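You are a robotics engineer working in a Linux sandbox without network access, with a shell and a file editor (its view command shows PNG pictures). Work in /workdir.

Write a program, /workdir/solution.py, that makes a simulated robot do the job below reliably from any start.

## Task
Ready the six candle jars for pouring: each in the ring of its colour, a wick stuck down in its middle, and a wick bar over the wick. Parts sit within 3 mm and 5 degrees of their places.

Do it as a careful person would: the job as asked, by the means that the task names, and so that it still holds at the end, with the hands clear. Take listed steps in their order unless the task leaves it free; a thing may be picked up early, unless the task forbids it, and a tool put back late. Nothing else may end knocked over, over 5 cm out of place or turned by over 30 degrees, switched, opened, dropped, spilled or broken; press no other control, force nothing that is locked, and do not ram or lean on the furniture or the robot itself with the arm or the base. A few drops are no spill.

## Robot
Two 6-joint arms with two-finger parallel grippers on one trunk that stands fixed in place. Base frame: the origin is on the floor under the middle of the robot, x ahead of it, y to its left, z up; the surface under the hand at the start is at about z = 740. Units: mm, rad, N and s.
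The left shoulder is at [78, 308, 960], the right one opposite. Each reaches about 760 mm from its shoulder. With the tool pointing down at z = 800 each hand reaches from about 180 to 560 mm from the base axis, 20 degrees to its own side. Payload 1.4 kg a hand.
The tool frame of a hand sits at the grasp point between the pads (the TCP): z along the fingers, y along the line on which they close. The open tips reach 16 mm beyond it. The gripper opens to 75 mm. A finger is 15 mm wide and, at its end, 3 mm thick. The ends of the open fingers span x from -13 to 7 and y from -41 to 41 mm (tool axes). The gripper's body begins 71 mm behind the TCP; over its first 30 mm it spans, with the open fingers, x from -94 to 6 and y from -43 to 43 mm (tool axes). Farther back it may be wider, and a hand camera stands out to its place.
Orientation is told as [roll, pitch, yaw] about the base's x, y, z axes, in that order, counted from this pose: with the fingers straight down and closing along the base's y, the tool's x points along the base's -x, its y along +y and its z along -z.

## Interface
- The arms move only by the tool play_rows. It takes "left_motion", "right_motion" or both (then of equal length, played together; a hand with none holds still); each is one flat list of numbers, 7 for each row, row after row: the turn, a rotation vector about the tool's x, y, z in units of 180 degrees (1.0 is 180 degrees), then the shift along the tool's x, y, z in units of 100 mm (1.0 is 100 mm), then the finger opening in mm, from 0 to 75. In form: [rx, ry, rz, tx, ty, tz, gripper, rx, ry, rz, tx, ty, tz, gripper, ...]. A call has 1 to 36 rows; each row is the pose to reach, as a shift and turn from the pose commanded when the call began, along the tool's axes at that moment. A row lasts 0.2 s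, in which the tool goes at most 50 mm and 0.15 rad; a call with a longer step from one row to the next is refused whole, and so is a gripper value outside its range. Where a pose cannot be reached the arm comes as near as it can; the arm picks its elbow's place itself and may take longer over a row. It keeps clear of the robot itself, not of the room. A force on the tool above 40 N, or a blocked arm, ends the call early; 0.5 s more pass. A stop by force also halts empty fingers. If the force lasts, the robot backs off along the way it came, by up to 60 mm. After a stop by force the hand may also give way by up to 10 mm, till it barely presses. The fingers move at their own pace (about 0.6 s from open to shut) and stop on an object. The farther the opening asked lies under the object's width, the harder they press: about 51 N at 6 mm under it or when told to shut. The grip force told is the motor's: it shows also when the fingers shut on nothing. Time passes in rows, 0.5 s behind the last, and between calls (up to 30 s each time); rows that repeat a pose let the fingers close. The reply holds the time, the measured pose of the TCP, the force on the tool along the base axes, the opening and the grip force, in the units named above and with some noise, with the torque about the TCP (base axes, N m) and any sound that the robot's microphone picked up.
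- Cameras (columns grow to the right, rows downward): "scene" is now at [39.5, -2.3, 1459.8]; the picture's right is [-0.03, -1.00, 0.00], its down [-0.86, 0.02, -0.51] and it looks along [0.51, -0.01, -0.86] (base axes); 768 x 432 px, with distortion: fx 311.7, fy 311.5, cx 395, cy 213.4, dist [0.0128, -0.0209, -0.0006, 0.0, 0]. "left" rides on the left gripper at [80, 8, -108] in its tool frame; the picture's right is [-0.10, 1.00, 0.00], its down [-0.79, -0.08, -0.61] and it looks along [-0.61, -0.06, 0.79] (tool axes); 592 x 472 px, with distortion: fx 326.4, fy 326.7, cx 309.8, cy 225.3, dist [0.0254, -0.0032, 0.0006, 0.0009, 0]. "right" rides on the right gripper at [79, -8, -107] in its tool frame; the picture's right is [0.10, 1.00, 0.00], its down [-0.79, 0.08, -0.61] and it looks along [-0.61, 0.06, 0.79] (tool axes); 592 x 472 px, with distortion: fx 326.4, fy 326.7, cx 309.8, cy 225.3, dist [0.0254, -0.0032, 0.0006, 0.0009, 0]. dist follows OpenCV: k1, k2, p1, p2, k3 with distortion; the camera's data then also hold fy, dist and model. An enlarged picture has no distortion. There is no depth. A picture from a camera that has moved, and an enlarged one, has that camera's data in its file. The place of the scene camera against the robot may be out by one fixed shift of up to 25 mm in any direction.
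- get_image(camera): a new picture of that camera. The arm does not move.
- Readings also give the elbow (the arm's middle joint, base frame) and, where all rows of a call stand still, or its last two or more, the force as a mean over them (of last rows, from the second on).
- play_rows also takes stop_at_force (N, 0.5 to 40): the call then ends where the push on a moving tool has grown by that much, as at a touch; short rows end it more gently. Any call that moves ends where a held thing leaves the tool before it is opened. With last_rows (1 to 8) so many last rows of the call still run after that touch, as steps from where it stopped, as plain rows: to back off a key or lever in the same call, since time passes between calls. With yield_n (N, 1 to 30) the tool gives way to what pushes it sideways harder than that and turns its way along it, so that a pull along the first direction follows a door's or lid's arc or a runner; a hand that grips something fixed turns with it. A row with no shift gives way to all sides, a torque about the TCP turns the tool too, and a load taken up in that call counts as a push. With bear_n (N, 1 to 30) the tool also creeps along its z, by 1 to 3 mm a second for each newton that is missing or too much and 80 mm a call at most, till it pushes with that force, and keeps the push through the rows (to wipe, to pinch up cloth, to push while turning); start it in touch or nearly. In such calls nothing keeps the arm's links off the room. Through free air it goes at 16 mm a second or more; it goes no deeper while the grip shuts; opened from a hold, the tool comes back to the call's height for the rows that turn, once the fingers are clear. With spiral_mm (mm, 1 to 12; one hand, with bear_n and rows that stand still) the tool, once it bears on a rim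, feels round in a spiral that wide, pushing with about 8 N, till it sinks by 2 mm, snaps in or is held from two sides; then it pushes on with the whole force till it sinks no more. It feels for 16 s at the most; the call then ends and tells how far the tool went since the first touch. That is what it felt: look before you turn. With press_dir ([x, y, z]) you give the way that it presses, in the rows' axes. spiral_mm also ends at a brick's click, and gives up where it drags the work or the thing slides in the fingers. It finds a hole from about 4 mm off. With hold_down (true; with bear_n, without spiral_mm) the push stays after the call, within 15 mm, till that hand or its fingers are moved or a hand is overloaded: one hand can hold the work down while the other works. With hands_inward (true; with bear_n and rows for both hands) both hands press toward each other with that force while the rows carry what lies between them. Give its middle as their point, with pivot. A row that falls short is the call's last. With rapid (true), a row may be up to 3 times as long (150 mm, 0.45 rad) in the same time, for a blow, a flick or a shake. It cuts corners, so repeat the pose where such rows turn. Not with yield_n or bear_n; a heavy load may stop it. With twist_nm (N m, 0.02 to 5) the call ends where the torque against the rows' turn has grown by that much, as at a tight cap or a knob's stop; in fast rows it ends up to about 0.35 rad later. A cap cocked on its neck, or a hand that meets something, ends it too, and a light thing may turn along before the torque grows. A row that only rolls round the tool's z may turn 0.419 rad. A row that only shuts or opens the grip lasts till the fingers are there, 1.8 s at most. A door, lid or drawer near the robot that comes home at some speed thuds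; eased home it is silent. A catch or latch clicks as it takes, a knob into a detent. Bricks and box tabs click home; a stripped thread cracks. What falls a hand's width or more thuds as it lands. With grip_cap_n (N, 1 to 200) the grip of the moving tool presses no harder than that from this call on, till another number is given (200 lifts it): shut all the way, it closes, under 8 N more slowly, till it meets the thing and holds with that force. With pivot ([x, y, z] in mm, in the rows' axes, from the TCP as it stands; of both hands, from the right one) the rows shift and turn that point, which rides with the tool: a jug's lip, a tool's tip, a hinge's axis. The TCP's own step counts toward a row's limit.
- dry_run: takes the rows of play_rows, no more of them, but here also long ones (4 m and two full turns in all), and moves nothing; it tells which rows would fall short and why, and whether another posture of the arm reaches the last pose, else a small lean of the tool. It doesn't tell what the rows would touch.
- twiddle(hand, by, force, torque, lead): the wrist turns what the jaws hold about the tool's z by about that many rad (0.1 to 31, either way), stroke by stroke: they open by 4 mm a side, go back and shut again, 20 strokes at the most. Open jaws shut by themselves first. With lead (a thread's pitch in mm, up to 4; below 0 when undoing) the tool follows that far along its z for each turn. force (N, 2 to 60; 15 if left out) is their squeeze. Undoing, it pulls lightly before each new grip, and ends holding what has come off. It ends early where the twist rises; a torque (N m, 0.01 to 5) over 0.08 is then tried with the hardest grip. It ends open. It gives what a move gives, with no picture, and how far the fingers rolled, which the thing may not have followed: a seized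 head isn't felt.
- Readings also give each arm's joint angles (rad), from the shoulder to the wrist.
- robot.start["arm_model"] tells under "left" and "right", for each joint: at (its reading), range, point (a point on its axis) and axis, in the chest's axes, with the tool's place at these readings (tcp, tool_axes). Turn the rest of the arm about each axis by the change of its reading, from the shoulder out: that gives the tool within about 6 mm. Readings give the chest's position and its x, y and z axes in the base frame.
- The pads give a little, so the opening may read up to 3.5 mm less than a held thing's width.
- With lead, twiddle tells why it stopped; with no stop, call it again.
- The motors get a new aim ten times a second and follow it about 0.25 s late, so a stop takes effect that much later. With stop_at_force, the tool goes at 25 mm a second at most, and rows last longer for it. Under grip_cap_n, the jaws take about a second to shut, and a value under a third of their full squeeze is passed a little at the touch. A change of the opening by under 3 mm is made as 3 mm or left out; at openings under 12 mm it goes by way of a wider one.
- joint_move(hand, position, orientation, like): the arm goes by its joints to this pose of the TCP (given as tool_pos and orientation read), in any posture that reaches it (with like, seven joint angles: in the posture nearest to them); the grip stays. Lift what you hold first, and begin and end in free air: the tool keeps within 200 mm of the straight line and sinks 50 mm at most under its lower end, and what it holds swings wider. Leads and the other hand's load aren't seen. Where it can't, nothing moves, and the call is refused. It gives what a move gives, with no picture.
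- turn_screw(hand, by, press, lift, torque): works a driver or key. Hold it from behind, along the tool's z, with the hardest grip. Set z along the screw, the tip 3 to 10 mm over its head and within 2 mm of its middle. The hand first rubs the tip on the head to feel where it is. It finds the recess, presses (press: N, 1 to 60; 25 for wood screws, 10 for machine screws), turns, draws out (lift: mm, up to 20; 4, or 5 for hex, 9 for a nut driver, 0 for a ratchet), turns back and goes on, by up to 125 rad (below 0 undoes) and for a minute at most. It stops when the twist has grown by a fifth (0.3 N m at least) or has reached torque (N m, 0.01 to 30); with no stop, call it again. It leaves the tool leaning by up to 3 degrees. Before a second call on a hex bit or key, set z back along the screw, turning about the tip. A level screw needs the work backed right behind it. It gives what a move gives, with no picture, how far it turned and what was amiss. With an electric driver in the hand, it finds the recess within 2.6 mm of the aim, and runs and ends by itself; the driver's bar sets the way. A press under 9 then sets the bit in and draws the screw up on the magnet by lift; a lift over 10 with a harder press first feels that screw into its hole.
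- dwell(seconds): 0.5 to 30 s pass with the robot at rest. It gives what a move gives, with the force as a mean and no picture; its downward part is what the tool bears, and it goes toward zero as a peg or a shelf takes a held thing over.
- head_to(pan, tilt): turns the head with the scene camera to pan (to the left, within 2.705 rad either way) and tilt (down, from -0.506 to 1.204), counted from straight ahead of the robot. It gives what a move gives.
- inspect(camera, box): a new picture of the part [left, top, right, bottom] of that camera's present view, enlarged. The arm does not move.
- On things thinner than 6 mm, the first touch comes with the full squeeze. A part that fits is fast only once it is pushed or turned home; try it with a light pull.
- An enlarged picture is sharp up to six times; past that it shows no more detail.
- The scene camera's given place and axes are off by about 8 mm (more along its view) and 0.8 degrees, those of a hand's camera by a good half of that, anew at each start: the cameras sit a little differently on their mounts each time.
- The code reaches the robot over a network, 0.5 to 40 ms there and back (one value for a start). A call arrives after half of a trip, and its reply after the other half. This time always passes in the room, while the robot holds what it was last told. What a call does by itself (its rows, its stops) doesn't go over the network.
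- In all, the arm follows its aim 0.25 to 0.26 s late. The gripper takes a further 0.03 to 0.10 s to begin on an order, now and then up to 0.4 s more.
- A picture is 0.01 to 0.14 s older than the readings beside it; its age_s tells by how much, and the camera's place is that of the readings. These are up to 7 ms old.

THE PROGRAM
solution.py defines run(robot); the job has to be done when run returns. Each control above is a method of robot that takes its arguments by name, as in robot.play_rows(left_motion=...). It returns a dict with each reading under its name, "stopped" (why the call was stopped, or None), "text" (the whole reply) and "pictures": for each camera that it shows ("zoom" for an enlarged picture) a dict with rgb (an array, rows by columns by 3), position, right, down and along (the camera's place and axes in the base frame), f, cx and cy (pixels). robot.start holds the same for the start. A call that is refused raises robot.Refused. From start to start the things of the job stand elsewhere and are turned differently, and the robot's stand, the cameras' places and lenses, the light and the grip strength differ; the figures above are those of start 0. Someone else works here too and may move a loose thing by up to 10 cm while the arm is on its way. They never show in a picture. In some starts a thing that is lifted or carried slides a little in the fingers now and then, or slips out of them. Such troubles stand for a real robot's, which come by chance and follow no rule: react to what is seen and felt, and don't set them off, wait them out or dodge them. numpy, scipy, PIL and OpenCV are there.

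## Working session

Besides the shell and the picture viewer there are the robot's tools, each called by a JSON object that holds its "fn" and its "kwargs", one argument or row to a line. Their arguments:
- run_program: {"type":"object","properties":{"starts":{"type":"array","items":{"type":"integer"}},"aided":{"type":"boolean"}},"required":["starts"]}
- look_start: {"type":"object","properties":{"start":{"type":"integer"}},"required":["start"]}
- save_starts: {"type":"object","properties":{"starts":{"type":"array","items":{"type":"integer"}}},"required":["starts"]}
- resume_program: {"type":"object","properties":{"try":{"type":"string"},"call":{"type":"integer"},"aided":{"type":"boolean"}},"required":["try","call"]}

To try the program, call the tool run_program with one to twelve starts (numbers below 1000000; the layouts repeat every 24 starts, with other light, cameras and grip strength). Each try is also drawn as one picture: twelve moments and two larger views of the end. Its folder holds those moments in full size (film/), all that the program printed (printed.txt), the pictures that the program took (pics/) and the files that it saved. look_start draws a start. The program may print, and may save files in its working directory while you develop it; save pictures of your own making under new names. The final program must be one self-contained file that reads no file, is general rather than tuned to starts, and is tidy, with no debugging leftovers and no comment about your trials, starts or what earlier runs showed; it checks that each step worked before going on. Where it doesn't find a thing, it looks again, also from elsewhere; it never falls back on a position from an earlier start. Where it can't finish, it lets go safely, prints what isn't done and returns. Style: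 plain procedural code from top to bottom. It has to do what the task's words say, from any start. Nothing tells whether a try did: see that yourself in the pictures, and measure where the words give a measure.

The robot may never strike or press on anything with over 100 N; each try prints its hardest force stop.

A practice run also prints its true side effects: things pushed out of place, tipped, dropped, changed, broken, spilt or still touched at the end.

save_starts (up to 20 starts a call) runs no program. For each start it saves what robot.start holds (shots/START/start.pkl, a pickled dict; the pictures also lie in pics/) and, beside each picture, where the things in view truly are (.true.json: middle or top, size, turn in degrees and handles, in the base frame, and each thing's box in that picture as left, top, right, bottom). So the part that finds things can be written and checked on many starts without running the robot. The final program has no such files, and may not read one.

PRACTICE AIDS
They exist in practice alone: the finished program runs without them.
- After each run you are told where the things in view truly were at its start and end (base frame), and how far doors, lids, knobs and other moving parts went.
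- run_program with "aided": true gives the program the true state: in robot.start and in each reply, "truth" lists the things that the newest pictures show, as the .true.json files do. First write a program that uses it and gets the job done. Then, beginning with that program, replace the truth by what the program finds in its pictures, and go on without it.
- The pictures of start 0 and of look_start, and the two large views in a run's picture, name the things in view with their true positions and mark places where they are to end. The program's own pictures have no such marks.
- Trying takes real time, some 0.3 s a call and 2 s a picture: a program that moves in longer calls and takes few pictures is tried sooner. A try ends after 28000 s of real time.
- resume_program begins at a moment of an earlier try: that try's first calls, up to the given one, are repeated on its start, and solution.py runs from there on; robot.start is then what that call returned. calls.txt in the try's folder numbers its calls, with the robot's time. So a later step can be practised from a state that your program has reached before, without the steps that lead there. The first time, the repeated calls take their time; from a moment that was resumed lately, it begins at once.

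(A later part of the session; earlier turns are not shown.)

```bash
cd /workdir && cat src/e_scene.py
```

```text
# ---------------------------------------------------------------- finding things on the table

KINDS = ("jar", "wick", "bar")
HEIGHT = {"jar": JAR_HEIGHT, "wick": WICK_HEIGHT, "bar": BAR_HEIGHT}
SEAT_HEIGHT = {"jar": -POCKET_DEPTH, "wick": JAR_FLOOR - POCKET_DEPTH, "bar": JAR_HEIGHT - POCKET_DEPTH - BOSS_HEIGHT}
LEAST_SUPPORT = {"jar": 0.5, "lying jar": 0.7, "wick": 0.55, "bar": 0.6}
LEAST_APART = {"jar": 50.0, "wick": 15.0, "bar": 15.0}
SEAT_LEEWAY = {"jar": ((2, 2, 2), (1.5, 1.5, 0)), "wick": ((0, 2, 0), (0, 0, 0)), "bar": ((2, 2, 1), (1, 1, 5))}
STEADY_LEEWAY = {"jar": ((2, 2, 2), (0.1, 0.1, 0))}
STRAY_LEEWAY = {"jar": ((4, 4, 3), (4, 4, 0)), "wick": ((7, 7, 0), (0, 0, 0)), "bar": ((6, 6, 3), (4, 4, 15))}
SHIFT_ALLOWED, TURN_ALLOWED = 3.0, 5 * DEG
SEATED_SUPPORT = 0.45
PERCH = 5 * DEG
CAUGHT = 1.4 * DEG  # a jar that leans by more hangs on the edge of its pocket
MOST_LOOKS = 3
MOST_MISSES = 3
TALL = 1100.0
ON_SIDE = pose(JAR_FLANK[0] * EZ, rx(89.1 * DEG))  # a jar that lies, against the ground under its closed end


def seat(scene, kind, ring):
    """The pose in which a part is to end; a bar lies along the board's long side."""
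    return scene.board @ pose(RINGS[ring] + SEAT_HEIGHT[kind] * EZ, rz(np.pi / 2))


def make_thing(kind, T, ring=None, merit=0.0):
    """A part: the ring that it is at, whether it sits well there (None: in doubt), and the rings that it suits."""
    return SimpleNamespace(kind=kind, pose=T, ring=ring, good=None, stuck=False, rings=range(len(RINGS)), looks=0,
                           merit=merit)


def middle(thing):
    return apply(thing.pose, [0, 0, HEIGHT[thing.kind] / 2])


def is_lying(T):
    return lean(T) > 45 * DEG


def end_for_end(T):
    """The pose of a lying jar with its mouth at the other end."""
    return T @ inv(ON_SIDE) @ pose([0, -JAR_HEIGHT, 0], rz(np.pi)) @ ON_SIDE


def floors(scene):
    """What parts can rest on, besides the table."""
    return [column(scene.board, BOARD_TOP, BOARD_HALF)] + [column(T, CARD_TOP, CARD_HALF) for T in scene.cards]


def grounded(scene, places):
    """These places, set down on what lies under them."""
    tops = np.where(plan_distances(floors(scene), places) == 0, np.array(floors(scene))[:, -1:], TABLE)
    return np.c_[places[:, :2], tops.max(0)]


def scene_view(scene, picture):
    view = make_view(picture)
    view.camera = view.given @ scene.camera_error
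    log_view(view, ("scene", pack(picture), view.camera))  # DEV
    return view


def zoom_on(scene, points):
    """An enlarged view from the scene camera that takes in these points."""
    full = np.array(scene.overview.masked.shape[::-1])
    pixels = project(scene.overview, points)
    size = full * np.clip(np.max(np.ptp(pixels, axis=0) / full), 1 / 6, 0.9)
    low = np.clip((pixels.min(0) + pixels.max(0) - size) / 2, 0, full - size - 1)
    box = [int(v) for v in (*low, *(low + size))]
    return scene_view(scene, scene.robot.inspect(camera="scene", box=box)["pictures"]["zoom"])


def tint(scene, colours):
    """Colours without their brightness and the camera's cast: red against green, and yellow against blue."""
    r, g, b = np.moveaxis(np.log(colours + 4) - np.log(scene.grey), -1, 0)
    return np.stack([(r - g) / 1.4, (r + g - 2 * b) / 2.4], -1)


def colours_at(view, points):
    return sample(view.rgb, project(view, points))


def tint_at(scene, view, points):
    return np.median(tint(scene, colours_at(view, points)), axis=0)


def find_board(scene):
    """Finds the board, which fixes the world, and the scene camera's true place against it."""
    for pan in (0.0, 0.25, -0.25):
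        scene.robot.head_to(pan=pan, tilt=0.98)
        scene.camera_error = pose()
        view = scene.overview = scene_view(scene, scene.robot.get_image(camera="scene")["pictures"]["scene"])
        places, turns = grid((350, -400), (700, 400), 4.0, BOARD_TOP), [rz(yaw * DEG) for yaw in (-6, 0, 6)]
        rough = best_matches(view, "board", places, turns, 1)[0]
        rough = fit(view, "board", rough, leeway((4, 4, 10), (0, 0, 4 * DEG))).pose
        scene.board = shifted(rough, (BOARD_TOP - rough[2, 3]) * EZ)
        close = zoom_on(scene, apply(rough, block(BOARD_HALF + 10, 0, 0)))
        seen = fit(close, "board", rough, swivel(close, rough, 5.0, 0.7 * DEG))
        if seen.support > 0.7:
            scene.camera_error = inv(close.given) @ scene.board @ inv(seen.pose) @ close.given
            view.camera, close.camera = view.given @ scene.camera_error, close.given @ scene.camera_error
            table = apply(scene.board, grid((-280, -400), (200, 400), 10.0, TABLE - BOARD_TOP))
            scene.grey = np.median(colours_at(view, table), axis=0)
            band = circle((RING_OUTER + POCKET_RADIUS) / 2, 0, 24)
            scene.ring_tints = np.array([tint_at(scene, close, apply(scene.board, band + ring)) for ring in RINGS])
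            return
    raise Trouble("the board was not found")


def find_poster(scene):
    """The poster, as an obstacle: the foot of the large light patch behind the board."""
    low = scene.board[:2, 3] + [BOARD_HALF[0] + 20, -450]
    places = grid(low, low + [280, 900], 2.0, TABLE)
    light = colours_at(scene.overview, places.reshape(-1, len(np.unique(places[:, 0])), 3)).min(2)
    mask = cv2.morphologyEx(np.uint8(light > np.percentile(light, [25, 95]).mean()), cv2.MORPH_CLOSE, np.ones((3, 3)))
    cv2.drawContours(mask, cv2.findContours(mask, cv2.RETR_EXTERNAL, cv2.CHAIN_APPROX_SIMPLE)[0], -1, 1, -1)
    mask = cv2.morphologyEx(mask, cv2.MORPH_OPEN, cv2.getStructuringElement(cv2.MORPH_ELLIPSE, (15, 15)))
    patches = cv2.findContours(mask, cv2.RETR_EXTERNAL, cv2.CHAIN_APPROX_SIMPLE)[0]
    if not patches:
        return []
    corners = low + 2.0 * cv2.convexHull(max(patches, key=cv2.contourArea))[:, 0] - scene.overview.camera[:2, 3]
    sides = np.roll(corners, 1, axis=0) - corners
    front = sides[np.argmax(np.abs(sides[:, 1]) * (corners[:, 0] < corners[:, 0].min() + 60))]
    axes = pose(scene.overview.camera[:3, 3], rz(wrap(heading(front) - np.pi / 2, np.pi)))
    x, y = (corners @ axes[:2, :2]).T
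    y *= x.min() / x
    return [column(axes @ pose([x.min() + 100, (y.min() + y.max()) / 2, 0]), TALL, (100, np.ptp(y) / 2 + 10))]


def find_card(scene, views):
    """The card on which the wicks stand: where it last was, else anywhere."""
    guesses = scene.cards
    for afresh in (False, True):
        if afresh:
            places = grid((200, -650), (700, 650), 5.0, CARD_TOP)
            shade = tint(scene, colours_at(scene.overview, places))
            places = places[(shade[:, 1] - shade[:, 0] > 0.06) & (plan_distances(floors(scene)[:1], places)[0] > 50)]
            guesses = best_matches(scene.overview, "card", places, [rz(yaw * DEG) for yaw in range(0, 180, 4)], 2)
        for seen in (fit(view, "card", T, leeway((3, 3, 0), (0, 0, 2 * DEG))) for T in guesses for view in views):
            if seen.support * seen.count > 110:
                return [seen.pose]
    return []


def best_matches(view, kind, places, turns, count):
    """The poses, apart from each other, at which a view looks most like this shape."""
    if len(places) == 0:
        return []
    scores = scan(view, kind, turns, places)
    best, found = scores.max(0), []
    for _ in range(count):
        k = best.argmax()
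        found.append(pose(places[k], turns[scores[:, k].argmax()]))
        best[np.linalg.norm(places - places[k], axis=1) < 20] = -1
    return found


def busy_places(scene, view, mark):
    """The places on the table over which, at the offset mark, the view shows edges of something unknown."""
    places = grounded(scene, grid((150, -760), (820, 760), 3.0, 0.0))
    busy = cv2.GaussianBlur(np.hypot(view.edges[..., 0], view.edges[..., 1]), (0, 0), 3)
    busy *= 1 - covering(view, scene.things)
    places = places[np.concatenate([sample(busy, project(view, part + mark)) for part in np.array_split(places, 8)]) > 0.22]
    return places[plan_distances(scene.poster, places)[0] > 0] if scene.poster else places


def candidates(scene, view, kind):
    """The poses in which things of this kind may be; after a setback with a jar, one may lie on its side."""
    mark = {"jar": [JAR_BORE, 0, JAR_HEIGHT], "wick": [0, 0, 10], "bar": [0, 0, BAR_HEIGHT]}[kind]
    turns = [rz(yaw * DEG) for yaw in range(0, 180, 10 if kind == "bar" else 180)]
    found = best_matches(view, kind, busy_places(scene, view, mark), turns, 10)
    if kind == "jar" and scene.tries["setback", kind]:
        turns = [rz(yaw * DEG) @ ON_SIDE[:3, :3] for yaw in range(0, 360, 10)]
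        lying = best_matches(view, kind, busy_places(scene, view, 2 * ON_SIDE[:3, 3]) + ON_SIDE[:3, 3], turns, 3)
        found += lying + [end_for_end(T) for T in lying]
    return found


def covering(view, things):
    return cover(view, [apply(thing.pose, piece) for thing in things for piece in PIECES[thing.kind]], 2)


def in_front(view, things, T):
    """Mask of those things that are nearer to the camera than T, seen from above."""
    def distance(place):
        return np.linalg.norm((place - view.camera)[:2, 3])
    return covering(view, [thing for thing in things if distance(thing.pose) < distance(T) - 15])


def stands_out(view, T, hidden):
    """Whether a wick at T shows as a line that differs alike from what is on either side of it."""
    points, tangents = straight_edge(10 * EZ, WICK_HEIGHT * EZ)
    points = apply(T, points)
    across = 2.4 * WICK_RADIUS * unit(np.cross(T[:3, 2], T[:3, 3] - view.camera[:3, 3]))
    left, centre, right = (colours_at(view, points + side * across) for side in (-1, 0, 1))
    shown = sample(hidden, project(view, points)) == 0
    return shown.any() and np.mean(((centre - left) * (centre - right)).sum(1)[shown] > view.noise ** 2) > 0.5


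def by_tip(view, T, hidden):
    """A wick at T, moved along the line of sight to where the stroke that it draws in the picture ends."""
    rises = np.arange(-12, 7, 0.2)
    points = apply(T, np.outer(WICK_HEIGHT + rises, EZ))
    if sample(1 - (hidden | view.masked), project(view, points)).min() < 1:
        return T
    sight = apply(T, WICK_HEIGHT * EZ) - view.camera[:3, 3]
    across = 2 * WICK_RADIUS * unit(np.cross(EZ, sight))
    left, centre, right = (colours_at(view, points + side * across) for side in (-1, 0, 1))
    own = np.median(centre[rises < -7], axis=0)
    likeness = np.linalg.norm(centre - (left + right) / 2, axis=1) - np.linalg.norm(centre - own, axis=1)
    slope = min(2.0, np.hypot(sight[0], sight[1]) / abs(sight[2]))
    return shifted(T, rises[np.cumsum(likeness).argmax()] * slope * unit(sight * [1, 1, 0]))


def misses_at(scene, T):
    """How often a hand has found nothing at this place."""
    return sum(np.linalg.norm((T - other)[:3, 3]) < 8 for other in scene.misses)


def recognise(scene, view, kind, T, leniency=0.0, z_leeway=0.0):
    """The loose thing of this kind that the view shows near T, or None."""
    hidden = in_front(view, scene.things, T)
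    seen = fit(view, kind, T, leeway((3, 3, z_leeway), (0, 0, 4 * DEG * (kind == "bar" or is_lying(T)))), hidden)
    thing = make_thing(kind, seen.pose, merit=seen.support ** 2 * np.sqrt(seen.count))
    thing.support = seen.support  # DEV
    if seen.count < 20 or seen.support < LEAST_SUPPORT["lying jar" if is_lying(T) else kind] - leniency:
        return None
    if kind == "jar":
        rim = apply(seen.pose, circle((JAR_RADIUS + JAR_BORE) / 2, JAR_HEIGHT, 32))
        back = apply(seen.pose, np.outer(range(10, 51, 5), EZ)) + JAR_FLANK[0] * EZ
        shade = tint_at(scene, view, back if is_lying(T) else rim)
        hues = unit(scene.ring_tints)
        thing.rings = np.flatnonzero(hues @ hues[np.argmax(hues @ shade)] > 0.9)
        return thing if np.linalg.norm(shade) > 0.06 else None
    if kind == "bar":
        shade = tint_at(scene, view, apply(seen.pose, [[x, 0, BAR_HEIGHT] for x in (-30, -20, 20, 30)]))
        return thing if shade[1] - shade[0] > 0.04 and shade[0] > -0.1 else None
    return thing if stands_out(view, seen.pose, hidden | view.masked) else None


def jar_wall(view, T):
    """Mask of what a jar hides of its inside."""
    mouth = cover(view, [apply(T, circle(JAR_BORE - 2, JAR_HEIGHT, 24))], 0)
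    return cover(view, [apply(T, PIECES["jar"][0])], 0) & (1 - mouth)


def pocket_edge(view, T):
    """Mask of where the board hides the foot of a seated jar."""
    mouth = cover(view, [apply(T, circle(POCKET_RADIUS, POCKET_DEPTH, 24))], 0)
    return cover(view, [apply(T, circle(POCKET_RADIUS, 0, 24))], 2) & (1 - mouth)


def of_kind(scene, kind):
    return [thing for thing in scene.things if thing.kind == kind]


def seated(scene, kind, ring):
    return next((thing for thing in of_kind(scene, kind) if thing.ring == ring), None)


def stack(scene, ring):
    """The parts that are at a ring, from the lowest up."""
    return list(filter(None, (seated(scene, kind, ring) for kind in KINDS)))


def perched_bar(view, level, hidden, otherwise):
    """The pose of a bar that has one end of its boss on the jar's rim, if that fits the view better than a level one."""
    fits = [fit(view, "bar", level @ pose(abs(end) * BOSS_HEIGHT / 2 * EZ, ry(end * PERCH)),
                leeway((2, 2, 0.2), (0, 0, 3 * DEG)), hidden) for end in (0, -1, 1)]
    best = max(fits, key=lambda seen: seen.support)
    note("perch", view, *[seen.support for seen in fits])  # DEV
    return best.pose if best.support > fits[0].support + 0.025 else otherwise


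def see_seated(scene, view, kind, ring, T, leeways=SEAT_LEEWAY):
    """The pose, near T, in which a view shows a part at its ring, or None.

    The leeway is told along the line of sight, across it and upward: a view hardly shows how far away a wick is.
    """
    shape, bar = kind, seated(scene, "bar", ring)
    hidden = in_front(view, scene.things, T)
    if kind == "jar":
        hidden |= covering(view, [bar] if bar else []) | pocket_edge(view, T)
    elif kind == "wick" and bar:
        shape = "wick end"
    elif kind == "wick":
        hidden |= jar_wall(view, shifted(T, -JAR_FLOOR * EZ))
    shift, turn = leeways[kind]
    sight = rz(heading((T - view.camera)[:3, 3]))
    seen = fit(view, shape, T, leeway(shift, np.array(turn) * DEG, sight), hidden)
    note("seat", view, shape, T, seen.pose, seen.support, seen.count, ring)  # DEV
    if seen.support < (LEAST_SUPPORT[kind] if leeways is STRAY_LEEWAY else SEATED_SUPPORT):
        return None
    if kind == "jar" and leeways is SEAT_LEEWAY and lean(seen.pose) < CAUGHT:
        return see_seated(scene, view, kind, ring, upright(seen.pose), STEADY_LEEWAY)
    if kind == "wick" and leeways is STRAY_LEEWAY:
        return by_tip(view, seen.pose, hidden)
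    if kind == "bar" and leeways is SEAT_LEEWAY:
        return perched_bar(view, shifted(upright(seen.pose), (T - seen.pose)[2, 3] * EZ), hidden, seen.pose)
    return seen.pose


def see_goal(scene, view, kind, ring):
    """The seat for a part as this view shows it, which takes out the camera's error; None if it is not seen."""
    T = seat(scene, kind, ring)
    if kind == "jar":
        hidden = covering(view, [thing for thing in scene.things if thing.ring is not None])
        seen = fit(view, "board", scene.board, swivel(view, scene.board, 0.8, 0.2 * DEG), hidden)
        note("board", view, "board", scene.board, seen.pose, seen.support, seen.count)  # DEV
        return pose((seen.pose @ inv(scene.board) @ T)[:3, 3], T[:3, :3]) if seen.support > 0.6 else T
    jar = seat(scene, "jar", ring)
    seen = see_seated(scene, view, "jar", ring, seated(scene, "jar", ring).pose, STEADY_LEEWAY)
    if seen is None:
        return None
    return shifted(T, apply(seen, JAR_HEIGHT * EZ) - apply(jar, JAR_HEIGHT * EZ) - goal_shift(scene, kind, ring))


def goal_shift(scene, kind, ring):
    """Wick and bar go halfway between the middle of the ring and that of the jar, which has a little play in it."""
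    if kind == "jar":
        return np.zeros(3)
    return (seated(scene, "jar", ring).pose - seat(scene, "jar", ring))[:3, 3] * [0.5, 0.5, 0]


def measure(scene, view, kind, ring, leeways=SEAT_LEEWAY):
    """A seated part's pose in this view and in the world, and its misfit as a share of what the job allows."""
    goal = see_goal(scene, view, kind, ring)
    if goal is None:
        return None
    error = (goal - seat(scene, kind, ring))[:3, 3] - goal_shift(scene, kind, ring)
    known = kind == "wick" and leeways is SEAT_LEEWAY
    seen = see_seated(scene, view, kind, ring, shifted(seated(scene, kind, ring).pose, error) if known else goal, leeways)
    if seen is None:
        return None
    shift = (seen - goal)[:3, 3]
    turn = wrap(heading(seen[:3, 0]) - heading(goal[:3, 0]), np.pi) if kind == "bar" else 0.0
    note("measure", view, kind, ring, None, shift + goal_shift(scene, kind, ring), turn / DEG, lean(seen) / DEG)  # DEV
    misfit = max(np.linalg.norm(shift * [1, 1, 0.6]) / SHIFT_ALLOWED, np.hypot(lean(seen), turn) / TURN_ALLOWED)
    return SimpleNamespace(shown=seen, pose=shifted(seen, -error), goal=goal, misfit=misfit)


def review_seats(scene, view):
    """Puts in doubt those seated parts that the view does not show well in their places."""
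    for ring in range(len(RINGS)):
        for thing in stack(scene, ring):
            seen = measure(scene, view, thing.kind, ring)
            if thing.good and thing.looks < MOST_LOOKS and (seen is None or seen.misfit > 0.8):
                thing.good = None


def in_view(view, kind, T):
    pixels = project(view, apply(T, np.vstack(PIECES[kind])))
    return bool(np.all(pixels > 3) and np.all(pixels < np.array(view.masked.shape[::-1]) - 3))


def is_short(scene, kind):
    """Whether parts of this kind are missing; finds that have failed a hand before do not count."""
    sure = [thing for thing in of_kind(scene, kind) if thing.ring is not None or not misses_at(scene, thing.pose)]
    return len(sure) < len(RINGS)


def is_wanted(scene, thing):
    """Whether a find is of a kind that is short, and is neither known already nor known to be false."""
    gaps = [np.linalg.norm(middle(thing) - middle(other)) for other in of_kind(scene, thing.kind)]
    return (is_short(scene, thing.kind) and min(gaps, default=np.inf) > LEAST_APART[thing.kind]
            and misses_at(scene, thing.pose) < MOST_MISSES)


def finds(scene, view_poses, kind):
    """The things of a kind that these views show near these poses."""
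    return [recognise(scene, view, kind, T) for view, poses in view_poses for T in poses if in_view(view, kind, T)]


def ranked(scene, found):
    return sorted(filter(None, found), key=lambda thing: -thing.merit / (1 + misses_at(scene, thing.pose)))


def add_loose(scene, found):
    for thing in ranked(scene, found):
        if is_wanted(scene, thing):
            scene.things.append(thing)


def add_confirmed(scene, found):
    """Adds those finds that a much enlarged view bears out."""
    for rough in ranked(scene, found):
        if is_wanted(scene, rough):
            view = zoom_on(scene, apply(rough.pose, np.vstack(PIECES[rough.kind])))
            thing = recognise(scene, view, rough.kind, rough.pose, 0.1)
            note("confirm", view, rough.kind, rough.pose, thing and thing.pose, thing and thing.support, rough.support)  # DEV
            add_loose(scene, [thing])


def add_fallen_in(scene, view, kind):
    """Adds the wicks or bars that have come down in or on a seated jar."""
    for ring in range(len(RINGS)):
        if is_short(scene, kind) and kind != "jar" and len(stack(scene, ring)) == KINDS.index(kind):
            seen = measure(scene, view, kind, ring, STRAY_LEEWAY)
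            if seen and not misses_at(scene, seen.pose):
                scene.things.append(make_thing(kind, seen.pose, ring))


def zoom_on_table(scene, x, y, half):
    return zoom_on(scene, block(half, TABLE, TABLE + JAR_HEIGHT) + [x, scene.board[1, 3] + y, 0])


def survey(scene):
    """Looks the table over with the scene camera: first where things last were, then everywhere."""
    earlier = [thing for thing in scene.things if thing.ring is None and not misses_at(scene, thing.pose)]
    scene.things = [thing for thing in scene.things if thing.ring is not None]
    close = zoom_on(scene, apply(scene.board, block(BOARD_HALF, 0, 85)))
    review_seats(scene, close)
    views = [zoom_on_table(scene, 510, y, (300, 290)) for y in (250, -230)]
    scene.cards = find_card(scene, views)
    for kind in KINDS:
        places = [thing.pose for thing in earlier if thing.kind == kind]
        add_loose(scene, finds(scene, [(view, places) for view in views], kind))
        add_fallen_in(scene, close, kind)
        if is_short(scene, kind):
            add_confirmed(scene, finds(scene, [(view, candidates(scene, view, kind)) for view in views], kind))
```

```bash
cd /workdir && cat src/b_shapes.py src/c_vision.py
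```

```text
# ---------------------------------------------------------------- shapes
# A part's origin is the middle of its underside, the board's and the card's the middle of its top.

TABLE = 740.0
BOARD_HALF, BOARD_TOP = np.array([95.0, 140.0]), 760.0
CARD_HALF, CARD_TOP = np.array([95.0, 55.0]), 745.0
RINGS = np.array([[x, y, 0] for x in (46.0, -46.0) for y in (92.0, 0.0, -92.0)])
RING_OUTER, POCKET_RADIUS, POCKET_DEPTH = 37.0, 29.0, 8.0
JAR_RADIUS, JAR_BORE, JAR_HEIGHT, JAR_FLOOR = 28.0, 25.0, 60.0, 6.0
TAB_RADIUS, TAB_HEIGHT, WICK_RADIUS, WICK_HEIGHT = 10.0, 1.9, 1.4, 88.0
BAR_HALF, BAR_HEIGHT, BOSS_HALF, BOSS_HEIGHT = np.array([38.0, 8.5]), 14.0, np.array([22.0, 8.5]), 4.0
SLOT_HALF = np.array([8.0, 3.5])
JAR_FLANK, JAR_FOOT = (26.9, 27.8), 26.0


def circle(radius, z, count):
    a = (np.arange(count) + 0.5) * 2 * np.pi / count
    return np.c_[radius * np.cos(a), radius * np.sin(a), np.full(count, z)]


def prism(radius, low, high, count=16):
    return np.vstack([circle(radius, low, count), circle(radius, high, count)])


def block(half, low, high):
    return np.array([[x * half[0], y * half[1], z] for x in (-1, 1) for y in (-1, 1) for z in (low, high)])


# The corners of each shape's convex pieces.
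PIECES = {
    "jar": [prism(JAR_RADIUS, 0, JAR_HEIGHT, 24)],
    "wick": [prism(TAB_RADIUS, 0, TAB_HEIGHT, 12), prism(WICK_RADIUS, 0, WICK_HEIGHT, 4)],
    "bar": [block(BAR_HALF, BOSS_HEIGHT, BAR_HEIGHT), block(BOSS_HALF, 0, BOSS_HEIGHT)],
}


def hand_pieces(hand, width):
    """Both fingers, the gripper's body, its motor, the camera's stalk and the camera, in tool axes."""
    profile = [(6, 16, 2.5), (-3, 15, 2.5), (6, 0, 5), (-18, 0, 5), (6, -64, 26), (-60, -44, 12), (-80, -64, 12)]
    fingers = [np.array([[x, side * (width / 2 + t), z] for x, z, thick in profile for t in (0, thick)])
               for side in (-1, 1)]
    y = 8 * SIDE[hand]
    camera = np.array([[x, y + t, z] for x, z in ((100, -124), (86, -106), (66, -120), (84, -138)) for t in (-14, 14)])
    return fingers + [block((50, 43), -95, -58) + [-44, 0, 0], prism(30, -190, -93, 8) + [-44, 0, 0],
                      block((45, 10), -132, -116) + [30, y, 0], camera]


def skin(pieces, spacing):
    """Points all over the faces of convex pieces."""
    points = []
    for corners in pieces:
        for a, b, c in corners[ConvexHull(corners).simplices]:
            count = int(max(np.linalg.norm([b - a, c - a, c - b], axis=1)) / spacing) + 1
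            i, j = np.triu_indices(count + 1)
            points.append(a + np.outer(count - j, b - a) / count + np.outer(i, c - a) / count)
    points = np.vstack(list(pieces) + points)
    return points[np.unique(np.round(points / spacing), axis=0, return_index=True)[1]]


@lru_cache(None)
def part_skin(kind):
    return skin(PIECES[kind], 5.0)


@lru_cache(None)
def hand_skin(hand, width):
    """Points on the fingers, and on the rest of the hand."""
    pieces = hand_pieces(hand, width)
    return skin(pieces[:2], 4.0), skin(pieces[2:], 6.0)


def round_edge(radius, z, up, outward, eye, count):
    """Points and tangents of the circle between a flat face (up: +-1) and a round one (outward: +-1)."""
    points, radial = circle(radius, z, count), circle(1, 0, count)
    view = unit(eye - points)
    seen = (up * view[:, 2] > 0.03) | ((outward > 0) & ((radial * view).sum(1) > 0.1))
    return points[seen], np.cross(EZ, radial)[seen]


def straight_edge(a, b, spacing=3.0):
    count = max(3, int(np.linalg.norm(b - a) / spacing))
    return a + np.outer((np.arange(count) + 1) / (count + 1), b - a), np.tile(unit(b - a), (count, 1))


def flanks(radii, low, high, eye, spacing=3.0):
    """The two lines along which a round body stands out against its background."""
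    spread = np.arccos(min(1.0, radii[1] / np.hypot(eye[0], eye[1])))
    sides = [rz(heading(eye) + side * spread)[:, 0] for side in (-1, 1)]
    return [straight_edge(radii[0] * side + low * EZ, radii[1] * side + high * EZ, spacing) for side in sides]


def block_edges(half, low, high, eye, top_only=False):
    corners = block(half, low, high)
    facing = [[eye[k] < corners[0, k] - 3, eye[k] > corners[7, k] + 3] for k in range(3)]
    edges = []
    for i in range(8):
        bits = (i >> 2, i >> 1 & 1, i & 1)
        for k in range(3):
            if not bits[k] and any(facing[m][bits[m]] for m in range(3) if m != k):
                if not top_only or (bits[2] and facing[2][1]):
                    edges.append(straight_edge(corners[i], corners[i + (4 >> k)], min(3.0, half[0] / 3)))
    return edges


def outline(kind, eye):
    """Points and tangents of the edges that a shape shows to an eye, all in the shape's own axes."""
    if kind == "jar":
        edges = [round_edge(JAR_RADIUS, JAR_HEIGHT, 1, 1, eye, 48), round_edge(JAR_BORE, JAR_HEIGHT, 1, -1, eye, 48),
                 round_edge(JAR_FOOT, 0, -1, 1, eye, 36)] + flanks(JAR_FLANK, 0, JAR_HEIGHT, eye)
    elif kind == "wick":
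        edges = [round_edge(TAB_RADIUS, TAB_HEIGHT, 1, 1, eye, 32), round_edge(TAB_RADIUS, 0, -1, 1, eye, 24)]
        edges += flanks((WICK_RADIUS, WICK_RADIUS), 10, WICK_HEIGHT - 2, eye)
    elif kind == "wick end":
        edges = flanks((WICK_RADIUS, WICK_RADIUS), WICK_HEIGHT - 22, WICK_HEIGHT - 2, eye, 1.5)
    elif kind == "bar":
        edges = block_edges(BAR_HALF, BOSS_HEIGHT, BAR_HEIGHT, eye) + block_edges(SLOT_HALF, 0, BAR_HEIGHT, eye, True)
    elif kind == "card":
        edges = block_edges(CARD_HALF, TABLE - CARD_TOP, 0, eye, True)
    elif kind == "ring":
        edges = [round_edge(RING_OUTER, 0, 1, -1, eye, 48), round_edge(POCKET_RADIUS, 0, 1, -1, eye, 48)]
    else:
        rings = [(middle, outline("ring", eye - middle)) for middle in RINGS]
        edges = [(points[::2] + middle, tangents[::2]) for middle, (points, tangents) in rings]
    return np.vstack([e[0] for e in edges]), np.vstack([e[1] for e in edges])


# Obstacles are upright columns. Their footprint is what lies within thickness of the line that runs
# round a rectangle at the distance radius: a box, a disc or a ring.

def column(T, top, half=(0, 0), thickness=0.0, radius=0.0):
    return [T[0, 3], T[1, 3], heading(T[:3, 0]), half[0], half[1], thickness, radius, top]


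def plan_distances(columns, points):
    """Seen from above, how far each point (across) is from each column (down)."""
    x, y, yaw, half_x, half_y, thickness, radius, _ = np.array(columns).T[..., None]
    dx, dy, c, s = points[:, 0] - x, points[:, 1] - y, np.cos(yaw), np.sin(yaw)
    u, v = np.maximum(np.abs(c * dx + s * dy) - half_x, 0), np.maximum(np.abs(c * dy - s * dx) - half_y, 0)
    return np.maximum(np.abs(np.sqrt(u * u + v * v) - radius) - thickness, 0)


def clearance(columns, points, enough=20.0):
    """The least distance of these points from the columns, up to enough."""
    columns, centre = np.array(columns), points.mean(0)
    spread = np.linalg.norm(points[:, :2] - centre[:2], axis=1).max()
    near = plan_distances(columns, centre[None])[:, 0] < spread + enough
    near &= columns[:, -1] > points[:, 2].min() - enough
    if not near.any():
        return enough
    columns = columns[near]
    points = points[points[:, 2] < columns[:, -1].max() + enough]
    above = np.maximum(points[:, 2] - columns[:, -1:], 0)
    return min(enough, np.sqrt(np.min(plan_distances(columns, points) ** 2 + above ** 2)))


def columns_of(kind, T):
    """A part as obstacles."""
    z = T[2, 3]
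    if kind == "jar" and lean(T) < 5 * DEG:
        return [column(T, z + JAR_HEIGHT, thickness=(JAR_RADIUS - JAR_BORE) / 2, radius=(JAR_RADIUS + JAR_BORE) / 2)]
    if kind == "wick" and lean(T) < 5 * DEG:
        return [column(T, z + TAB_HEIGHT, thickness=TAB_RADIUS), column(T, z + WICK_HEIGHT, thickness=WICK_RADIUS)]
    corners = apply(T, np.vstack(PIECES[kind]))
    centre, size, turn = cv2.minAreaRect(corners[:, :2].astype(np.float32))
    return [column(pose([*centre, 0], rz(turn * DEG)), corners[:, 2].max(), np.array(size) / 2)]

# ---------------------------------------------------------------- pictures and edge fitting

def make_view(picture):
    """A picture with its camera, and its edges as double-angle vectors of at most unit length."""
    axes = Rotation.from_matrix(np.array([picture[k] for k in ("right", "down", "along")], float).T).as_matrix()
    rgb = cv2.GaussianBlur(np.asarray(picture["rgb"], np.float32), (0, 0), 0.7)
    gx, gy = (cv2.Scharr(rgb, -1, dx, 1 - dx) / 32 for dx in (1, 0))
    edges = np.dstack([(gx * gx - gy * gy).sum(2), 2 * (gx * gy).sum(2)])
    power = np.hypot(edges[..., 0], edges[..., 1])
    noise = 6 * np.median(power) + 4
    edges /= (cv2.dilate(power, np.ones((3, 3))) + noise)[..., None]
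    return SimpleNamespace(
        given=pose(picture["position"], axes), camera=pose(picture["position"], axes), rgb=rgb, edges=edges,
        noise=np.sqrt(noise), masked=np.zeros(power.shape, np.uint8), dist=picture.get("dist"),
        focal=np.array([picture["f"], picture.get("fy") or picture["f"]]), middle=np.array([picture["cx"], picture["cy"]]))


def project(view, points):
    v = (points - view.camera[:3, 3]) @ view.camera[:3, :3]
    n = v[..., :2] / np.maximum(v[..., 2:], 5.0)
    if view.dist is not None:
        k1, k2, p1, p2 = view.dist[:4]
        x, y = np.clip(n[..., 0], -1.5, 1.5), np.clip(n[..., 1], -1.5, 1.5)
        r2 = x * x + y * y
        n = n * (1 + k1 * r2 + k2 * r2 * r2)[..., None] + np.stack(
            [2 * p1 * x * y + p2 * (r2 + 2 * x * x), p1 * (r2 + 2 * y * y) + 2 * p2 * x * y], -1)
    return n * view.focal + view.middle


def sample(image, pixels):
    """The image at an array of pixel positions; zero outside it."""
    grid = np.asarray(pixels, np.float32)
    values = cv2.remap(image, grid.reshape(-1, grid.shape[-2], 2), None, cv2.INTER_LINEAR)
    return values.reshape(grid.shape[:-1] + image.shape[2:])


def cover(view, pieces, margin=3):
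    """Mask of the picture's pixels that these convex pieces cover."""
    mask = np.zeros(view.masked.shape, np.uint8)
    for corners in pieces:
        if ((corners - view.camera[:3, 3]) @ view.camera[:3, 2]).min() > 10:
            hull = cv2.convexHull(np.clip(project(view, corners), -4000, 4000).astype(np.int32))
            cv2.fillConvexPoly(mask, hull, 1)
    return cv2.dilate(mask, np.ones((2 * margin + 1,) * 2, np.uint8))


def visible_outline(view, kind, T, hidden):
    """The outline in the shape's own axes, without what is off the picture or hidden."""
    points, tangents = outline(kind, apply(inv(T), view.camera[:3, 3]))
    if len(points) == 0:
        return points, tangents
    free = cv2.copyMakeBorder(1 - hidden[4:-4, 4:-4], 4, 4, 4, 4, cv2.BORDER_CONSTANT).astype(np.float32)
    seen = sample(free, project(view, apply(T, points))) > 0.5
    return points[seen], tangents[seen]


def image_outline(view, points, tangents):
    """Pixels and unit normals of an outline."""
    pixels = project(view, points)
    along = unit(project(view, points + 0.3 * tangents) - pixels)
    return pixels, along[..., ::-1] * [1, -1]


def shift_rates(view, points, normals, T, spread):
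    """How many pixels each edge point moves across its edge for each column of spread."""
    pixels = project(view, points)
    moves = spread[:3].T[:, None] + np.cross(spread[3:].T[:, None], points - T[:3, 3])
    return (((project(view, points + 1e-3 * moves) - pixels) * normals).sum(-1) * 1e3).T


def search(view, kind, T, spread, hidden):
    """Coarse to fine, the w for which the outline at nudged(T, spread @ w) lies best on edges."""
    rng, size = np.random.default_rng(0), spread.shape[1]
    local, local_tangents = visible_outline(view, kind, T, np.zeros_like(hidden))
    if len(local) < 12:
        return np.zeros(size)
    keep = rng.permutation(len(local))[:140]
    arms, tangents = local[keep] @ T[:3, :3].T, local_tangents[keep] @ T[:3, :3].T
    rates = shift_rates(view, arms + T[:3, 3], image_outline(view, arms + T[:3, 3], tangents)[1], T, spread)
    metric = rates.T @ rates / len(rates)
    reach = np.sqrt(np.clip(np.linalg.eigvalsh(metric), 0, None))
    blur = 1.0
    while np.prod(np.maximum(1, 2.5 * reach / blur)) > 1500:
        blur *= 1.3
    edges = view.edges * (1 - hidden[..., None])
    w = np.vstack([np.zeros(size), rng.uniform(-2.2, 2.2, (1500, size))])
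    while True:
        steps = w @ spread.T
        turns = Rotation.from_rotvec(steps[:, 3:]).as_matrix().transpose(0, 2, 1)
        pixels, n = image_outline(view, arms @ turns + (T[:3, 3] + steps[:, :3])[:, None], tangents @ turns)
        found = sample(cv2.GaussianBlur(edges, (0, 0), blur) * max(1.0, blur / 1.2), pixels)
        score = (found[..., 0] * (n[..., 0] ** 2 - n[..., 1] ** 2) + found[..., 1] * 2 * n[..., 0] * n[..., 1]).mean(1)
        w = w[np.argsort(0.004 * (w * w).sum(1) - score)[:25]]
        if blur < 0.8:
            return w[0]
        jitter = np.linalg.cholesky(np.linalg.inv(4 * np.eye(size) + metric / blur ** 2))
        w = np.vstack([w, np.repeat(w, 24, axis=0) + rng.normal(0, 0.8, (600, size)) @ jitter.T])
        blur *= 0.65


def edge_offsets(view, pixels, normals, reach):
    """How far along each normal the nearest clear edge lies, in pixels; NaN where there is none."""
    s = np.arange(-reach - 1, reach + 1.01, 0.25)
    line = pixels[:, None] + normals[:, None] * s[:, None]
    colours = sample(view.rgb, line)
    slope = np.linalg.norm(colours[:, 4:] - colours[:, :-4], axis=2)
    s, found = s[2:-2], sample(view.edges, line)[:, 2:-2]
    double = np.c_[normals[:, 0] ** 2 - normals[:, 1] ** 2, 2 * normals[:, 0] * normals[:, 1]]
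    aligned = (found * double[:, None]).sum(2) > 0.3
    peak = aligned[:, 2:-2] & (slope[:, 2:-2] >= np.max([slope[:, k:k + len(s) - 4] for k in range(5)], axis=0))
    merit = np.where(peak, np.sqrt(slope[:, 2:-2]) / (1 + (s[2:-2] / reach) ** 2), 0)
    best, rows = merit.argmax(1) + 2, np.arange(len(pixels))
    weight = np.clip(slope - 0.7 * slope[rows, best][:, None], 0, None) * (np.abs(s - s[best][:, None]) < 1.1) + 1e-9
    return np.where(merit.max(1) > 0, (weight * s).sum(1) / weight.sum(1), np.nan)


def fit(view, kind, T, spread, hidden=None):
    """Fits a shape to the picture's edges, near T.

    The columns of spread are the steps by which it may be off. The result has the pose, the number
    of edge points in view, the share of them that lie on an edge, and the fit's information matrix.
    """
    hidden = view.masked if hidden is None else view.masked | hidden
    w = search(view, kind, T, spread, hidden)
    near = np.clip(0.65 * view.focal[0] / np.linalg.norm((T - view.camera)[:3, 3]), 1.0, 1.6)
    for reach in (3.0, 2.0, 1.5, 1.5, 1.5):
        at = nudged(T, spread @ w)
        local, tangents = visible_outline(view, kind, at, hidden)
        if len(local) < 12:
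            return SimpleNamespace(pose=T, count=0, support=0.0, information=np.zeros((6, 6)))
        points = apply(at, local)
        pixels, normals = image_outline(view, points, tangents @ at[:3, :3].T)
        offsets = np.nan_to_num(edge_offsets(view, pixels, normals, reach), nan=99.0)
        weight = (offsets < 9) / (1 + (offsets / (0.4 * reach)) ** 2)
        rates = shift_rates(view, points, normals, at, np.eye(6))
        information = rates.T @ (rates * weight[:, None])
        pull = spread.T @ rates.T @ (weight * offsets) - w
        w = w + np.linalg.solve(spread.T @ information @ spread + np.eye(len(w)), pull)
    return SimpleNamespace(pose=nudged(T, spread @ w), count=len(local), support=np.mean(np.abs(offsets) < near),
                           information=information)


def leeway(shift, turn=0.0, axes=np.eye(3)):
    """A spread for fit: how far a pose may be off along and about three axes."""
    sizes = np.r_[np.broadcast_to(shift, 3), np.broadcast_to(turn, 3)]
    return (np.kron(np.eye(2), axes) * sizes)[:, sizes > 0]


def scan(view, kind, turns, places):
    """How well a shape's outline lies on the picture's edges, for each of many turns (down) and places (across)."""
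    edges, scores = cv2.GaussianBlur(view.edges, (0, 0), 1.2), np.zeros((len(turns), len(places)))
    size = 0.3 * (view.camera[2, 3] - TABLE)
    tiles = np.floor(places[:, 0] / size) * 1000 + np.floor(places[:, 1] / size)
    for tile in np.unique(tiles):
        part = places[tiles == tile]
        for k, R in enumerate(turns):
            T = pose(part.mean(0), R)
            local, tangents = outline(kind, apply(inv(T), view.camera[:3, 3]))
            skip = max(1, len(local) // 50)
            arms = local[::skip] @ R.T
            n = image_outline(view, arms + T[:3, 3], tangents[::skip] @ R.T)[1]
            double = np.c_[n[:, 0] ** 2 - n[:, 1] ** 2, 2 * n[:, 0] * n[:, 1]].ravel() / len(n)
            found = sample(edges, project(view, part[:, None] + arms))
            scores[k, tiles == tile] = found.reshape(len(part), -1) @ double
    return scores


def grid(low, high, spacing, z):
    x, y = np.meshgrid(np.arange(low[0], high[0], spacing), np.arange(low[1], high[1], spacing))
    return np.c_[x.ravel(), y.ravel(), np.full(x.size, z)]
```

```bash
cd /workdir && cat bond.py devrun.py devtools.py build.py ed.py summ.py; cat exp27h.py; cat t60.py
```

```text
def parkall(scene):
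    for arm in scene.arms: park(scene, arm)
def truth_near(truth, at, r=60):
    d = {}
    for t in sorted(truth or [], key=lambda t: -np.linalg.norm(np.array(t['centre']) - at)):
        if np.linalg.norm(np.array(t['centre']) - at) < r: d[t['name'][-4:].strip()] = t
    return d
def peek(scene, near):
    pixels = project(scene.overview, block((45, 45), -20, 100) + near)
    box = [int(v) for v in (*pixels.min(0), *pixels.max(0))]
    d = truth_near(scene.robot.inspect(camera="scene", box=box).get("truth"), near + 45 * EZ, 55)
    return np.subtract(d['wick']['centre'], d['jar']['centre']) * [1, 1, 0] if 'jar' in d and 'wick' in d else None
def bond_stance(scene, ring):
    jar, bar = seated(scene, 'jar', ring), seated(scene, 'bar', ring)
    if not bar: return cheapest(all_stances(scene, 'jar', jar.pose, 'place', jar).values())
    found = []; columns = obstacles(scene, jar, bar); above = apply(bar.pose, part_skin('bar'))
    for arm, tilt, yaw in product(scene.arms, TILTS, range(-100, 101, 10)):
        part = pose(jar.pose[:3, 3], rz(yaw * DEG)); tool = part @ pose([0, 0, GRIP_HEIGHT['jar']], tool_axes(0, tilt))
        if within_limits(joints_for(arm, tool), 0.1):
            cost = stance_cost(arm, tool, 45.0, (68.0, THICKNESS['jar']), columns)
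            if cost < np.inf:
                gap = min(clearance(columns_of('bar', bar.pose), apply(tool, hand_skin(arm.hand, w)[0])) for w in (68.0, THICKNESS['jar']))
                if gap > 2.0: found.append(SimpleNamespace(arm=arm, hold=None, part=part, tool=tool, lift=45.0, opening=68.0, cost=cost + 40 / gap))
    return cheapest(found)
def tilt_test(scene, ring, put_back=True):
    parkall(scene); jar, wick, bar = (seated(scene, k, ring) for k in KINDS); at = jar.pose[:3, 3].copy(); before = peek(scene, at)
    stance = bond_stance(scene, ring)
    if stance is None: note('RESULT', None, ring, None, before); return None
    arm = stance.arm; was = wick.stuck
    take(scene, jar, stance)
    scene.things = [t for t in scene.things if t is not wick and t is not bar]
    slide(arm, shifted(tool_pose(arm), 30 * EZ), 0.25, False); rise(arm, 50)
    slide(arm, shifted(tool_pose(arm), 50 * EZ + (np.linalg.norm((shoulder(arm.hand) - at)[:2]) - 440) * unit((shoulder(arm.hand) - at) * [1, 1, 0])))
    T = tool_pose(arm); look(arm); d0 = truth_near([e for e in LOG if e[0] == 'look'][-1][7], held_pose(arm)[:3, 3] + 45 * EZ, 65)
    options = [nudged(T, np.r_[0, 0, 0, s * 46 * DEG, 0, 0]) for s in (1, -1)]
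    T2 = min(options, key=lambda X: strain(joints_for(arm, X)) + 1e3 * (not within_limits(joints_for(arm, X), 0.05)))
    slide(arm, T2, 0.5); look(arm); d = truth_near([e for e in LOG if e[0] == 'look'][-1][7], apply(held_pose(arm), 45 * EZ), 65)
    slide(arm, T, 0.5); look(arm); d1 = truth_near([e for e in LOG if e[0] == 'look'][-1][7], held_pose(arm)[:3, 3] + 45 * EZ, 65)
    rel = lambda d: np.r_[np.subtract(d['wick']['centre'], d['jar']['centre']), d['wick']['tilt'], d['jar']['tilt']] if 'wick' in d and 'jar' in d else np.full(5, np.nan)
    a, b, c = rel(d0), rel(d), rel(d1)
    stuck = bool(abs(b[3] - b[4]) < 2.5 and np.linalg.norm((a - c)[:2]) < 2.5)
    note('RESULT', None, ring, stuck, before, a, b, c, was)
    if put_back:
        scene.tries['jar', ring] = 4
        place(scene, jar, stance, ring, False); parkall(scene); after = peek(scene, at)
        scene.things.append(wick); wick.pose = pose(jar.pose[:3, 3] + JAR_FLOOR * EZ + after); wick.looks = 0; wick.good = False; wick.stuck = False
    else:
        arm.grip = 0.0; jar.ring = None; T = held_pose(arm)
        spots = [s for s in free_spots(scene, jar)]
        for spot in sorted(spots, key=lambda s: np.linalg.norm(s[:2, 3] - shoulder(arm.hand)[:2]) + 300 * (np.linalg.norm(s[:2, 3] - shoulder(arm.hand)[:2]) < 270)):
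            turn = heading(spot[:3, 3] - shoulder(arm.hand)) - heading(at - shoulder(arm.hand)); part = pose(spot[:3, 3], rz(turn) @ stance.part[:3, :3])
            tool = part @ inv(arm.hold)
            if stance_cost(arm, tool, 45.0, (68.0,), obstacles(scene, jar)) < np.inf: break
        down = SimpleNamespace(arm=arm, part=part, tool=tool, lift=75.0, opening=68.0)
        set_down(scene, jar, down)
        scene.things += [make_thing('wick', shifted(part, 6 * EZ)), make_thing('bar', pose(part[:3, 3] + 56 * EZ, rz(turn + np.pi / 2)))]
    return stuck
plain_run = run
def final_truth(robot, scene):
    found = {}
    for ring in RINGS[[0, 2, 3, 5]]:
        pixels = project(scene.overview, apply(scene.board, block((40, 40), 0, 85) + ring))
        box = [int(v) for v in (*pixels.min(0), *pixels.max(0))]
        for t in robot.inspect(camera="scene", box=box).get("truth") or []:
            found[t["name"], tuple(t["centre"])] = t
    return list(found.values())
def run(robot):
    cv2.setNumThreads(1)
    try:
        plain_run(robot)
    except Exception:
        import traceback; print(traceback.format_exc()[-700:])
    try:
        LOG.append(("start truth", robot.start.get("truth")))
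        if robot.start.get("truth"):
            LOG.append(("end truth", final_truth(robot, SCENES[0])))
    finally:
        save_log()
def brief(x):
    if isinstance(x, np.ndarray) and x.shape == (4, 4): return '%s/%.1f/%.1f' % (x[:3, 3].round(1), heading(x[:3, 0]) / DEG, lean(x) / DEG)
    if isinstance(x, (float, np.floating)): return '%.2f' % x
    return str(x)
VIEWS = []
def pack(picture):
    p = dict(picture); p['rgb'] = cv2.imencode('.jpg', np.asarray(p['rgb']), [cv2.IMWRITE_JPEG_QUALITY, 96, cv2.IMWRITE_JPEG_SAMPLING_FACTOR, cv2.IMWRITE_JPEG_SAMPLING_FACTOR_444])[1]
    return p
def log_view(view, entry):
    view.number = len(VIEWS); VIEWS.append(0); LOG.append(entry)
NOTES_FILE = 'notes.txt'
def note(what, view, *values):
    number = getattr(view, 'number', None)
    LOG.append(('note', what, number, values))
    now = next((e[2] for e in reversed(LOG) if e[0] == 'play'), 0)
    print('%6.1f' % now, what, '#%d' % number if number is not None else '', *map(brief, values), file=open(NOTES_FILE, 'a'))
def save_log():
    pickle.dump(LOG, open('log.pkl', 'wb'))
SCENES = []
def wick_truth(wick):
    truth = [e for e in LOG if e[0] == 'look'][-1][7] or []; at = wick.pose[:3, 3] + 40 * EZ
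    d = {t['name'][-4:].strip(): t for t in sorted(truth, key=lambda t: -np.linalg.norm(t['centre'] - at)) if np.linalg.norm(t['centre'] - at) < 55}
    return np.subtract(d['wick']['centre'], d['jar']['centre'])[:2] if 'jar' in d and 'wick' in d else None
import sys,glob,re
src=''.join(open(f).read() for f in sorted(glob.glob('/workdir/src/[a-z]_*.py')))
extra=sys.argv[1] if len(sys.argv)>1 else None
if extra=='final':
    src=''.join(l for l in src.splitlines(True) if not l.rstrip().endswith('# DEV')).rstrip()+'\n'
else:
    src+='\nLOG=[]\nimport pickle,time\nnp.set_printoptions(precision=2,suppress=True,linewidth=190)\n'+open('/workdir/devtools.py').read()+open('/workdir/'+(extra or 'devrun.py')).read()
open('/workdir/solution.py','w').write(src); compile(src,'solution.py','exec'); print(len(src.splitlines()),'lines')
def sub(path,old,new):
    path='/workdir/src/'+path; s=open(path).read(); assert s.count(old)==1,(path,old,s.count(old)); open(path,'w').write(s.replace(old,new))
def between(path,a,b,new):
    path='/workdir/src/'+path; s=open(path).read(); i=s.index(a); j=s.index(b,i) if b else len(s); open(path,'w').write(s[:i]+new+s[j:])
import sys,pickle,glob,numpy as np
DEG=np.pi/180
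def summary(run,lo=0,hi=1e9,bad=False):
    L=pickle.load(open(f'/workdir/runs/{run}/log.pkl','rb')); t=0; out=[]; cur=None; nv=0; last=None
    for e in L:
        if e[0]=='play': t=e[2]
        if e[0] in('look','scene'):
            nv+=1
            if e[0]=='look' and cur is not None: cur[2].append(nv-1)
        if e[0]!='note': continue
        w,v=e[1],e[3]
        if w=='SURVEY': sv=''.join(map(str,v[0])); cur=None
        elif w=='MOVE':
            tl=lambda T: '%d'%round(180-np.arccos(np.clip(T[2,2],-1,1))/DEG) if T is not None else '-'
            cur=[t,'%s %s(%d,%d)>%s %s c%d t%s'%(sv,v[0],v[1][0,3],v[1][1,3],v[2] if v[2] is not None else '(%d,%d)'%tuple(v[6][:2,3]) if v[6] is not None else 'pinch',v[3][0],v[4],tl(v[6] if v[6] is not None else v[5])),[],'']; out.append(cur)
        elif w=='DOUBT': cur=[t,'%s doubt %s %s'%(sv,v[0],v[1]),[],'']; out.append(cur)
        elif w=='PRESSED':
            if cur is None or not cur[1].startswith('press %d'%v[0]): cur=[t,'press %d t%d b%d'%(v[0],v[9],v[10]),[],'']; out.append(cur)
            cur[3]+=' (%.0fN d%.2f p%.0f)'%(v[3],np.linalg.norm(v[4][:2]),v[-1])
        elif w=='SEARCH':
            if not out or not out[-1][1].startswith('search'): out.append([t,'search '+v[0],[],''])
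            out[-1][2].append(e[2])
        elif w=='CHECK' and cur: cur[3]+=' %s%.2f'%('' if v[0] in cur[1] else v[0],v[2])
        elif w=='SETBACK' and out: out[-1][3]+=' !'+v[0][:48]
    print('==',run)
    for t,a,vs,r in out:
        if lo<=t<=hi: print('%4d'%t,a,'#%d-%d'%(vs[0],vs[-1]) if vs else '',r)
if __name__=='__main__': summary(sys.argv[1],*map(float,sys.argv[2:]))
def seat_one(scene,kind,ring):
    for _ in range(4):
        if is_done(scene,kind,ring) or (kind=='wick' and seated(scene,kind,ring)): return
        parkall(scene)
        if not seated(scene,kind,ring): survey(scene)
        things = [t for t in of_kind(scene, kind) if not t.good]
        if seated(scene,kind,ring): things=[seated(scene,kind,ring)]
        make_move(scene, move_to(scene, kind, ring, things, [ways_to_take(scene, t) for t in things]))
def session(scene,wick,force,back,tries,nudge):
    global PRESS,HOLD_BACK,PRESS_TRIES,WELL_CENTRED
    PRESS,HOLD_BACK,PRESS_TRIES,WELL_CENTRED=force,back,tries,(-1 if nudge else 1.5); scene.setbacks=[]
    note('TRIAL',None,wick.ring,force,back,tries)
    try: press_wick(scene,wick)
    except Trouble as t: note('SETBACK',None,str(t))
def run(robot):
    cv2.setNumThreads(1)
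    scene = SimpleNamespace(robot=robot, arms=[make_arm(robot, hand) for hand in SIDE], things=[], cards=[], setbacks=[], misses=[], tries=Counter())
    set_up(scene); rng=np.random.default_rng(int(abs(robot.start["left_tool_pos"][0]) * 10)); ring=[0,1,2,3,5,0,2,4][rng.integers(8)]; out=''
    try:
        seat_one(scene,'jar',ring); seat_one(scene,'wick',ring); wick=seated(scene,'wick',ring)
        LOG.append(("things", pickle.dumps([scene.things, scene.board, scene.cards, scene.poster, [a.calibration for a in scene.arms]])))
        for n,back in enumerate(rng.permutation([0,0,6,6])):
            session(scene,wick,13.0,back,1,n>0)
            out+=' %d%s'%(back,'fS'[tilt_test(scene,ring)]); save_log()
        session(scene,wick,8.0,0,3,True); out+=' ok%d'%wick.stuck
        wick.good=True; seat_one(scene,'bar',ring)
        out+=' N%s'%tilt_test(scene,ring,False)
    except Exception as e:
        import traceback; print(traceback.format_exc()[-300:])
    print(ring,out); save_log()
from dev import *
from multiprocessing import Pool
def plan(k):
    s=first_scene(k); out=[]; t0=time.process_time()
    if DX is not None:
        tr=truth(k); off=np.median([min(((t.pose[:2,3]-x['centre'][:2]) for x in tr if 'tab' in x['name']),key=np.linalg.norm) for t in s.things if t.kind=='wick'],axis=0)
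        for a in s.arms: a.calibration=USUAL_CALIBRATION.copy(); a.calibration[:2]=off+[DX,0]; a.calibration[8]=DX/4.2*DEG
    if not FULL: fill(s)
    for n in range(40):
        m=(preparing_move(s) if open_rings(s,'jar') else None) or next(filter(None,(next_move(s,kk) for kk in KINDS)),None)
        if m is None: break
        t=m.thing; arm=m.pick.arm; arm.q=parked(arm); arm.grip=m.pick.opening
        tl=round(np.arccos(-m.pick.tool[2,2])/DEG); bend=elbow_bend(joints_for(arm,m.pick.tool))/DEG
        if m.place is None: out.append('TURN:%d/t%do%db%d'%(m.pick.cost,tl,m.pick.hold[2] if m.pick.hold else -1,bend)); t.pose=m.pick.part; s.setbacks.append(m.pick.tool); continue
        roll=lean(m.place.part)/DEG
        if m.ring is None: out.append('%s-%s:%d/t%do%db%d'%(t.kind[0],arm.hand[0],m.pick.cost,tl,m.pick.hold[2],bend))
        else: out.append('%s%s%s:%d+%d%s'%(t.kind[0],m.ring,arm.hand[0],m.pick.cost,m.place.cost,'r%d'%round(roll) if roll>1 else ''))
        if m.ring is None: t.pose=m.place.part
        else: t.pose,t.ring,t.good=seat(s,t.kind,m.ring),m.ring,True
    if BRIEF: return '%d:%d%s'%(k,sum(bool(t.good) for t in s.things),''.join(' [%s %s]'%(t.kind,t.pose[:2,3].round()) for t in s.things if not t.good and t.kind==next(kk for kk in KINDS if open_rings(s,kk))))+''.join(' %s%s'%(kk,open_rings(s,kk)) for kk in KINDS if open_rings(s,kk))
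    return '%d %.0fs %d %s'%(k,time.process_time()-t0,sum(bool(t.good) for t in s.things),' '.join(out))
FULL='full' in sys.argv; DX=next((float(a[3:]) for a in sys.argv if a.startswith('dx=')),None); BRIEF='brief' in sys.argv
ks=[int(a) for a in sys.argv[1:] if a.isdigit()] or range(24)
with Pool(2) as p:
    for line in p.imap(plan,ks): print(line)
```

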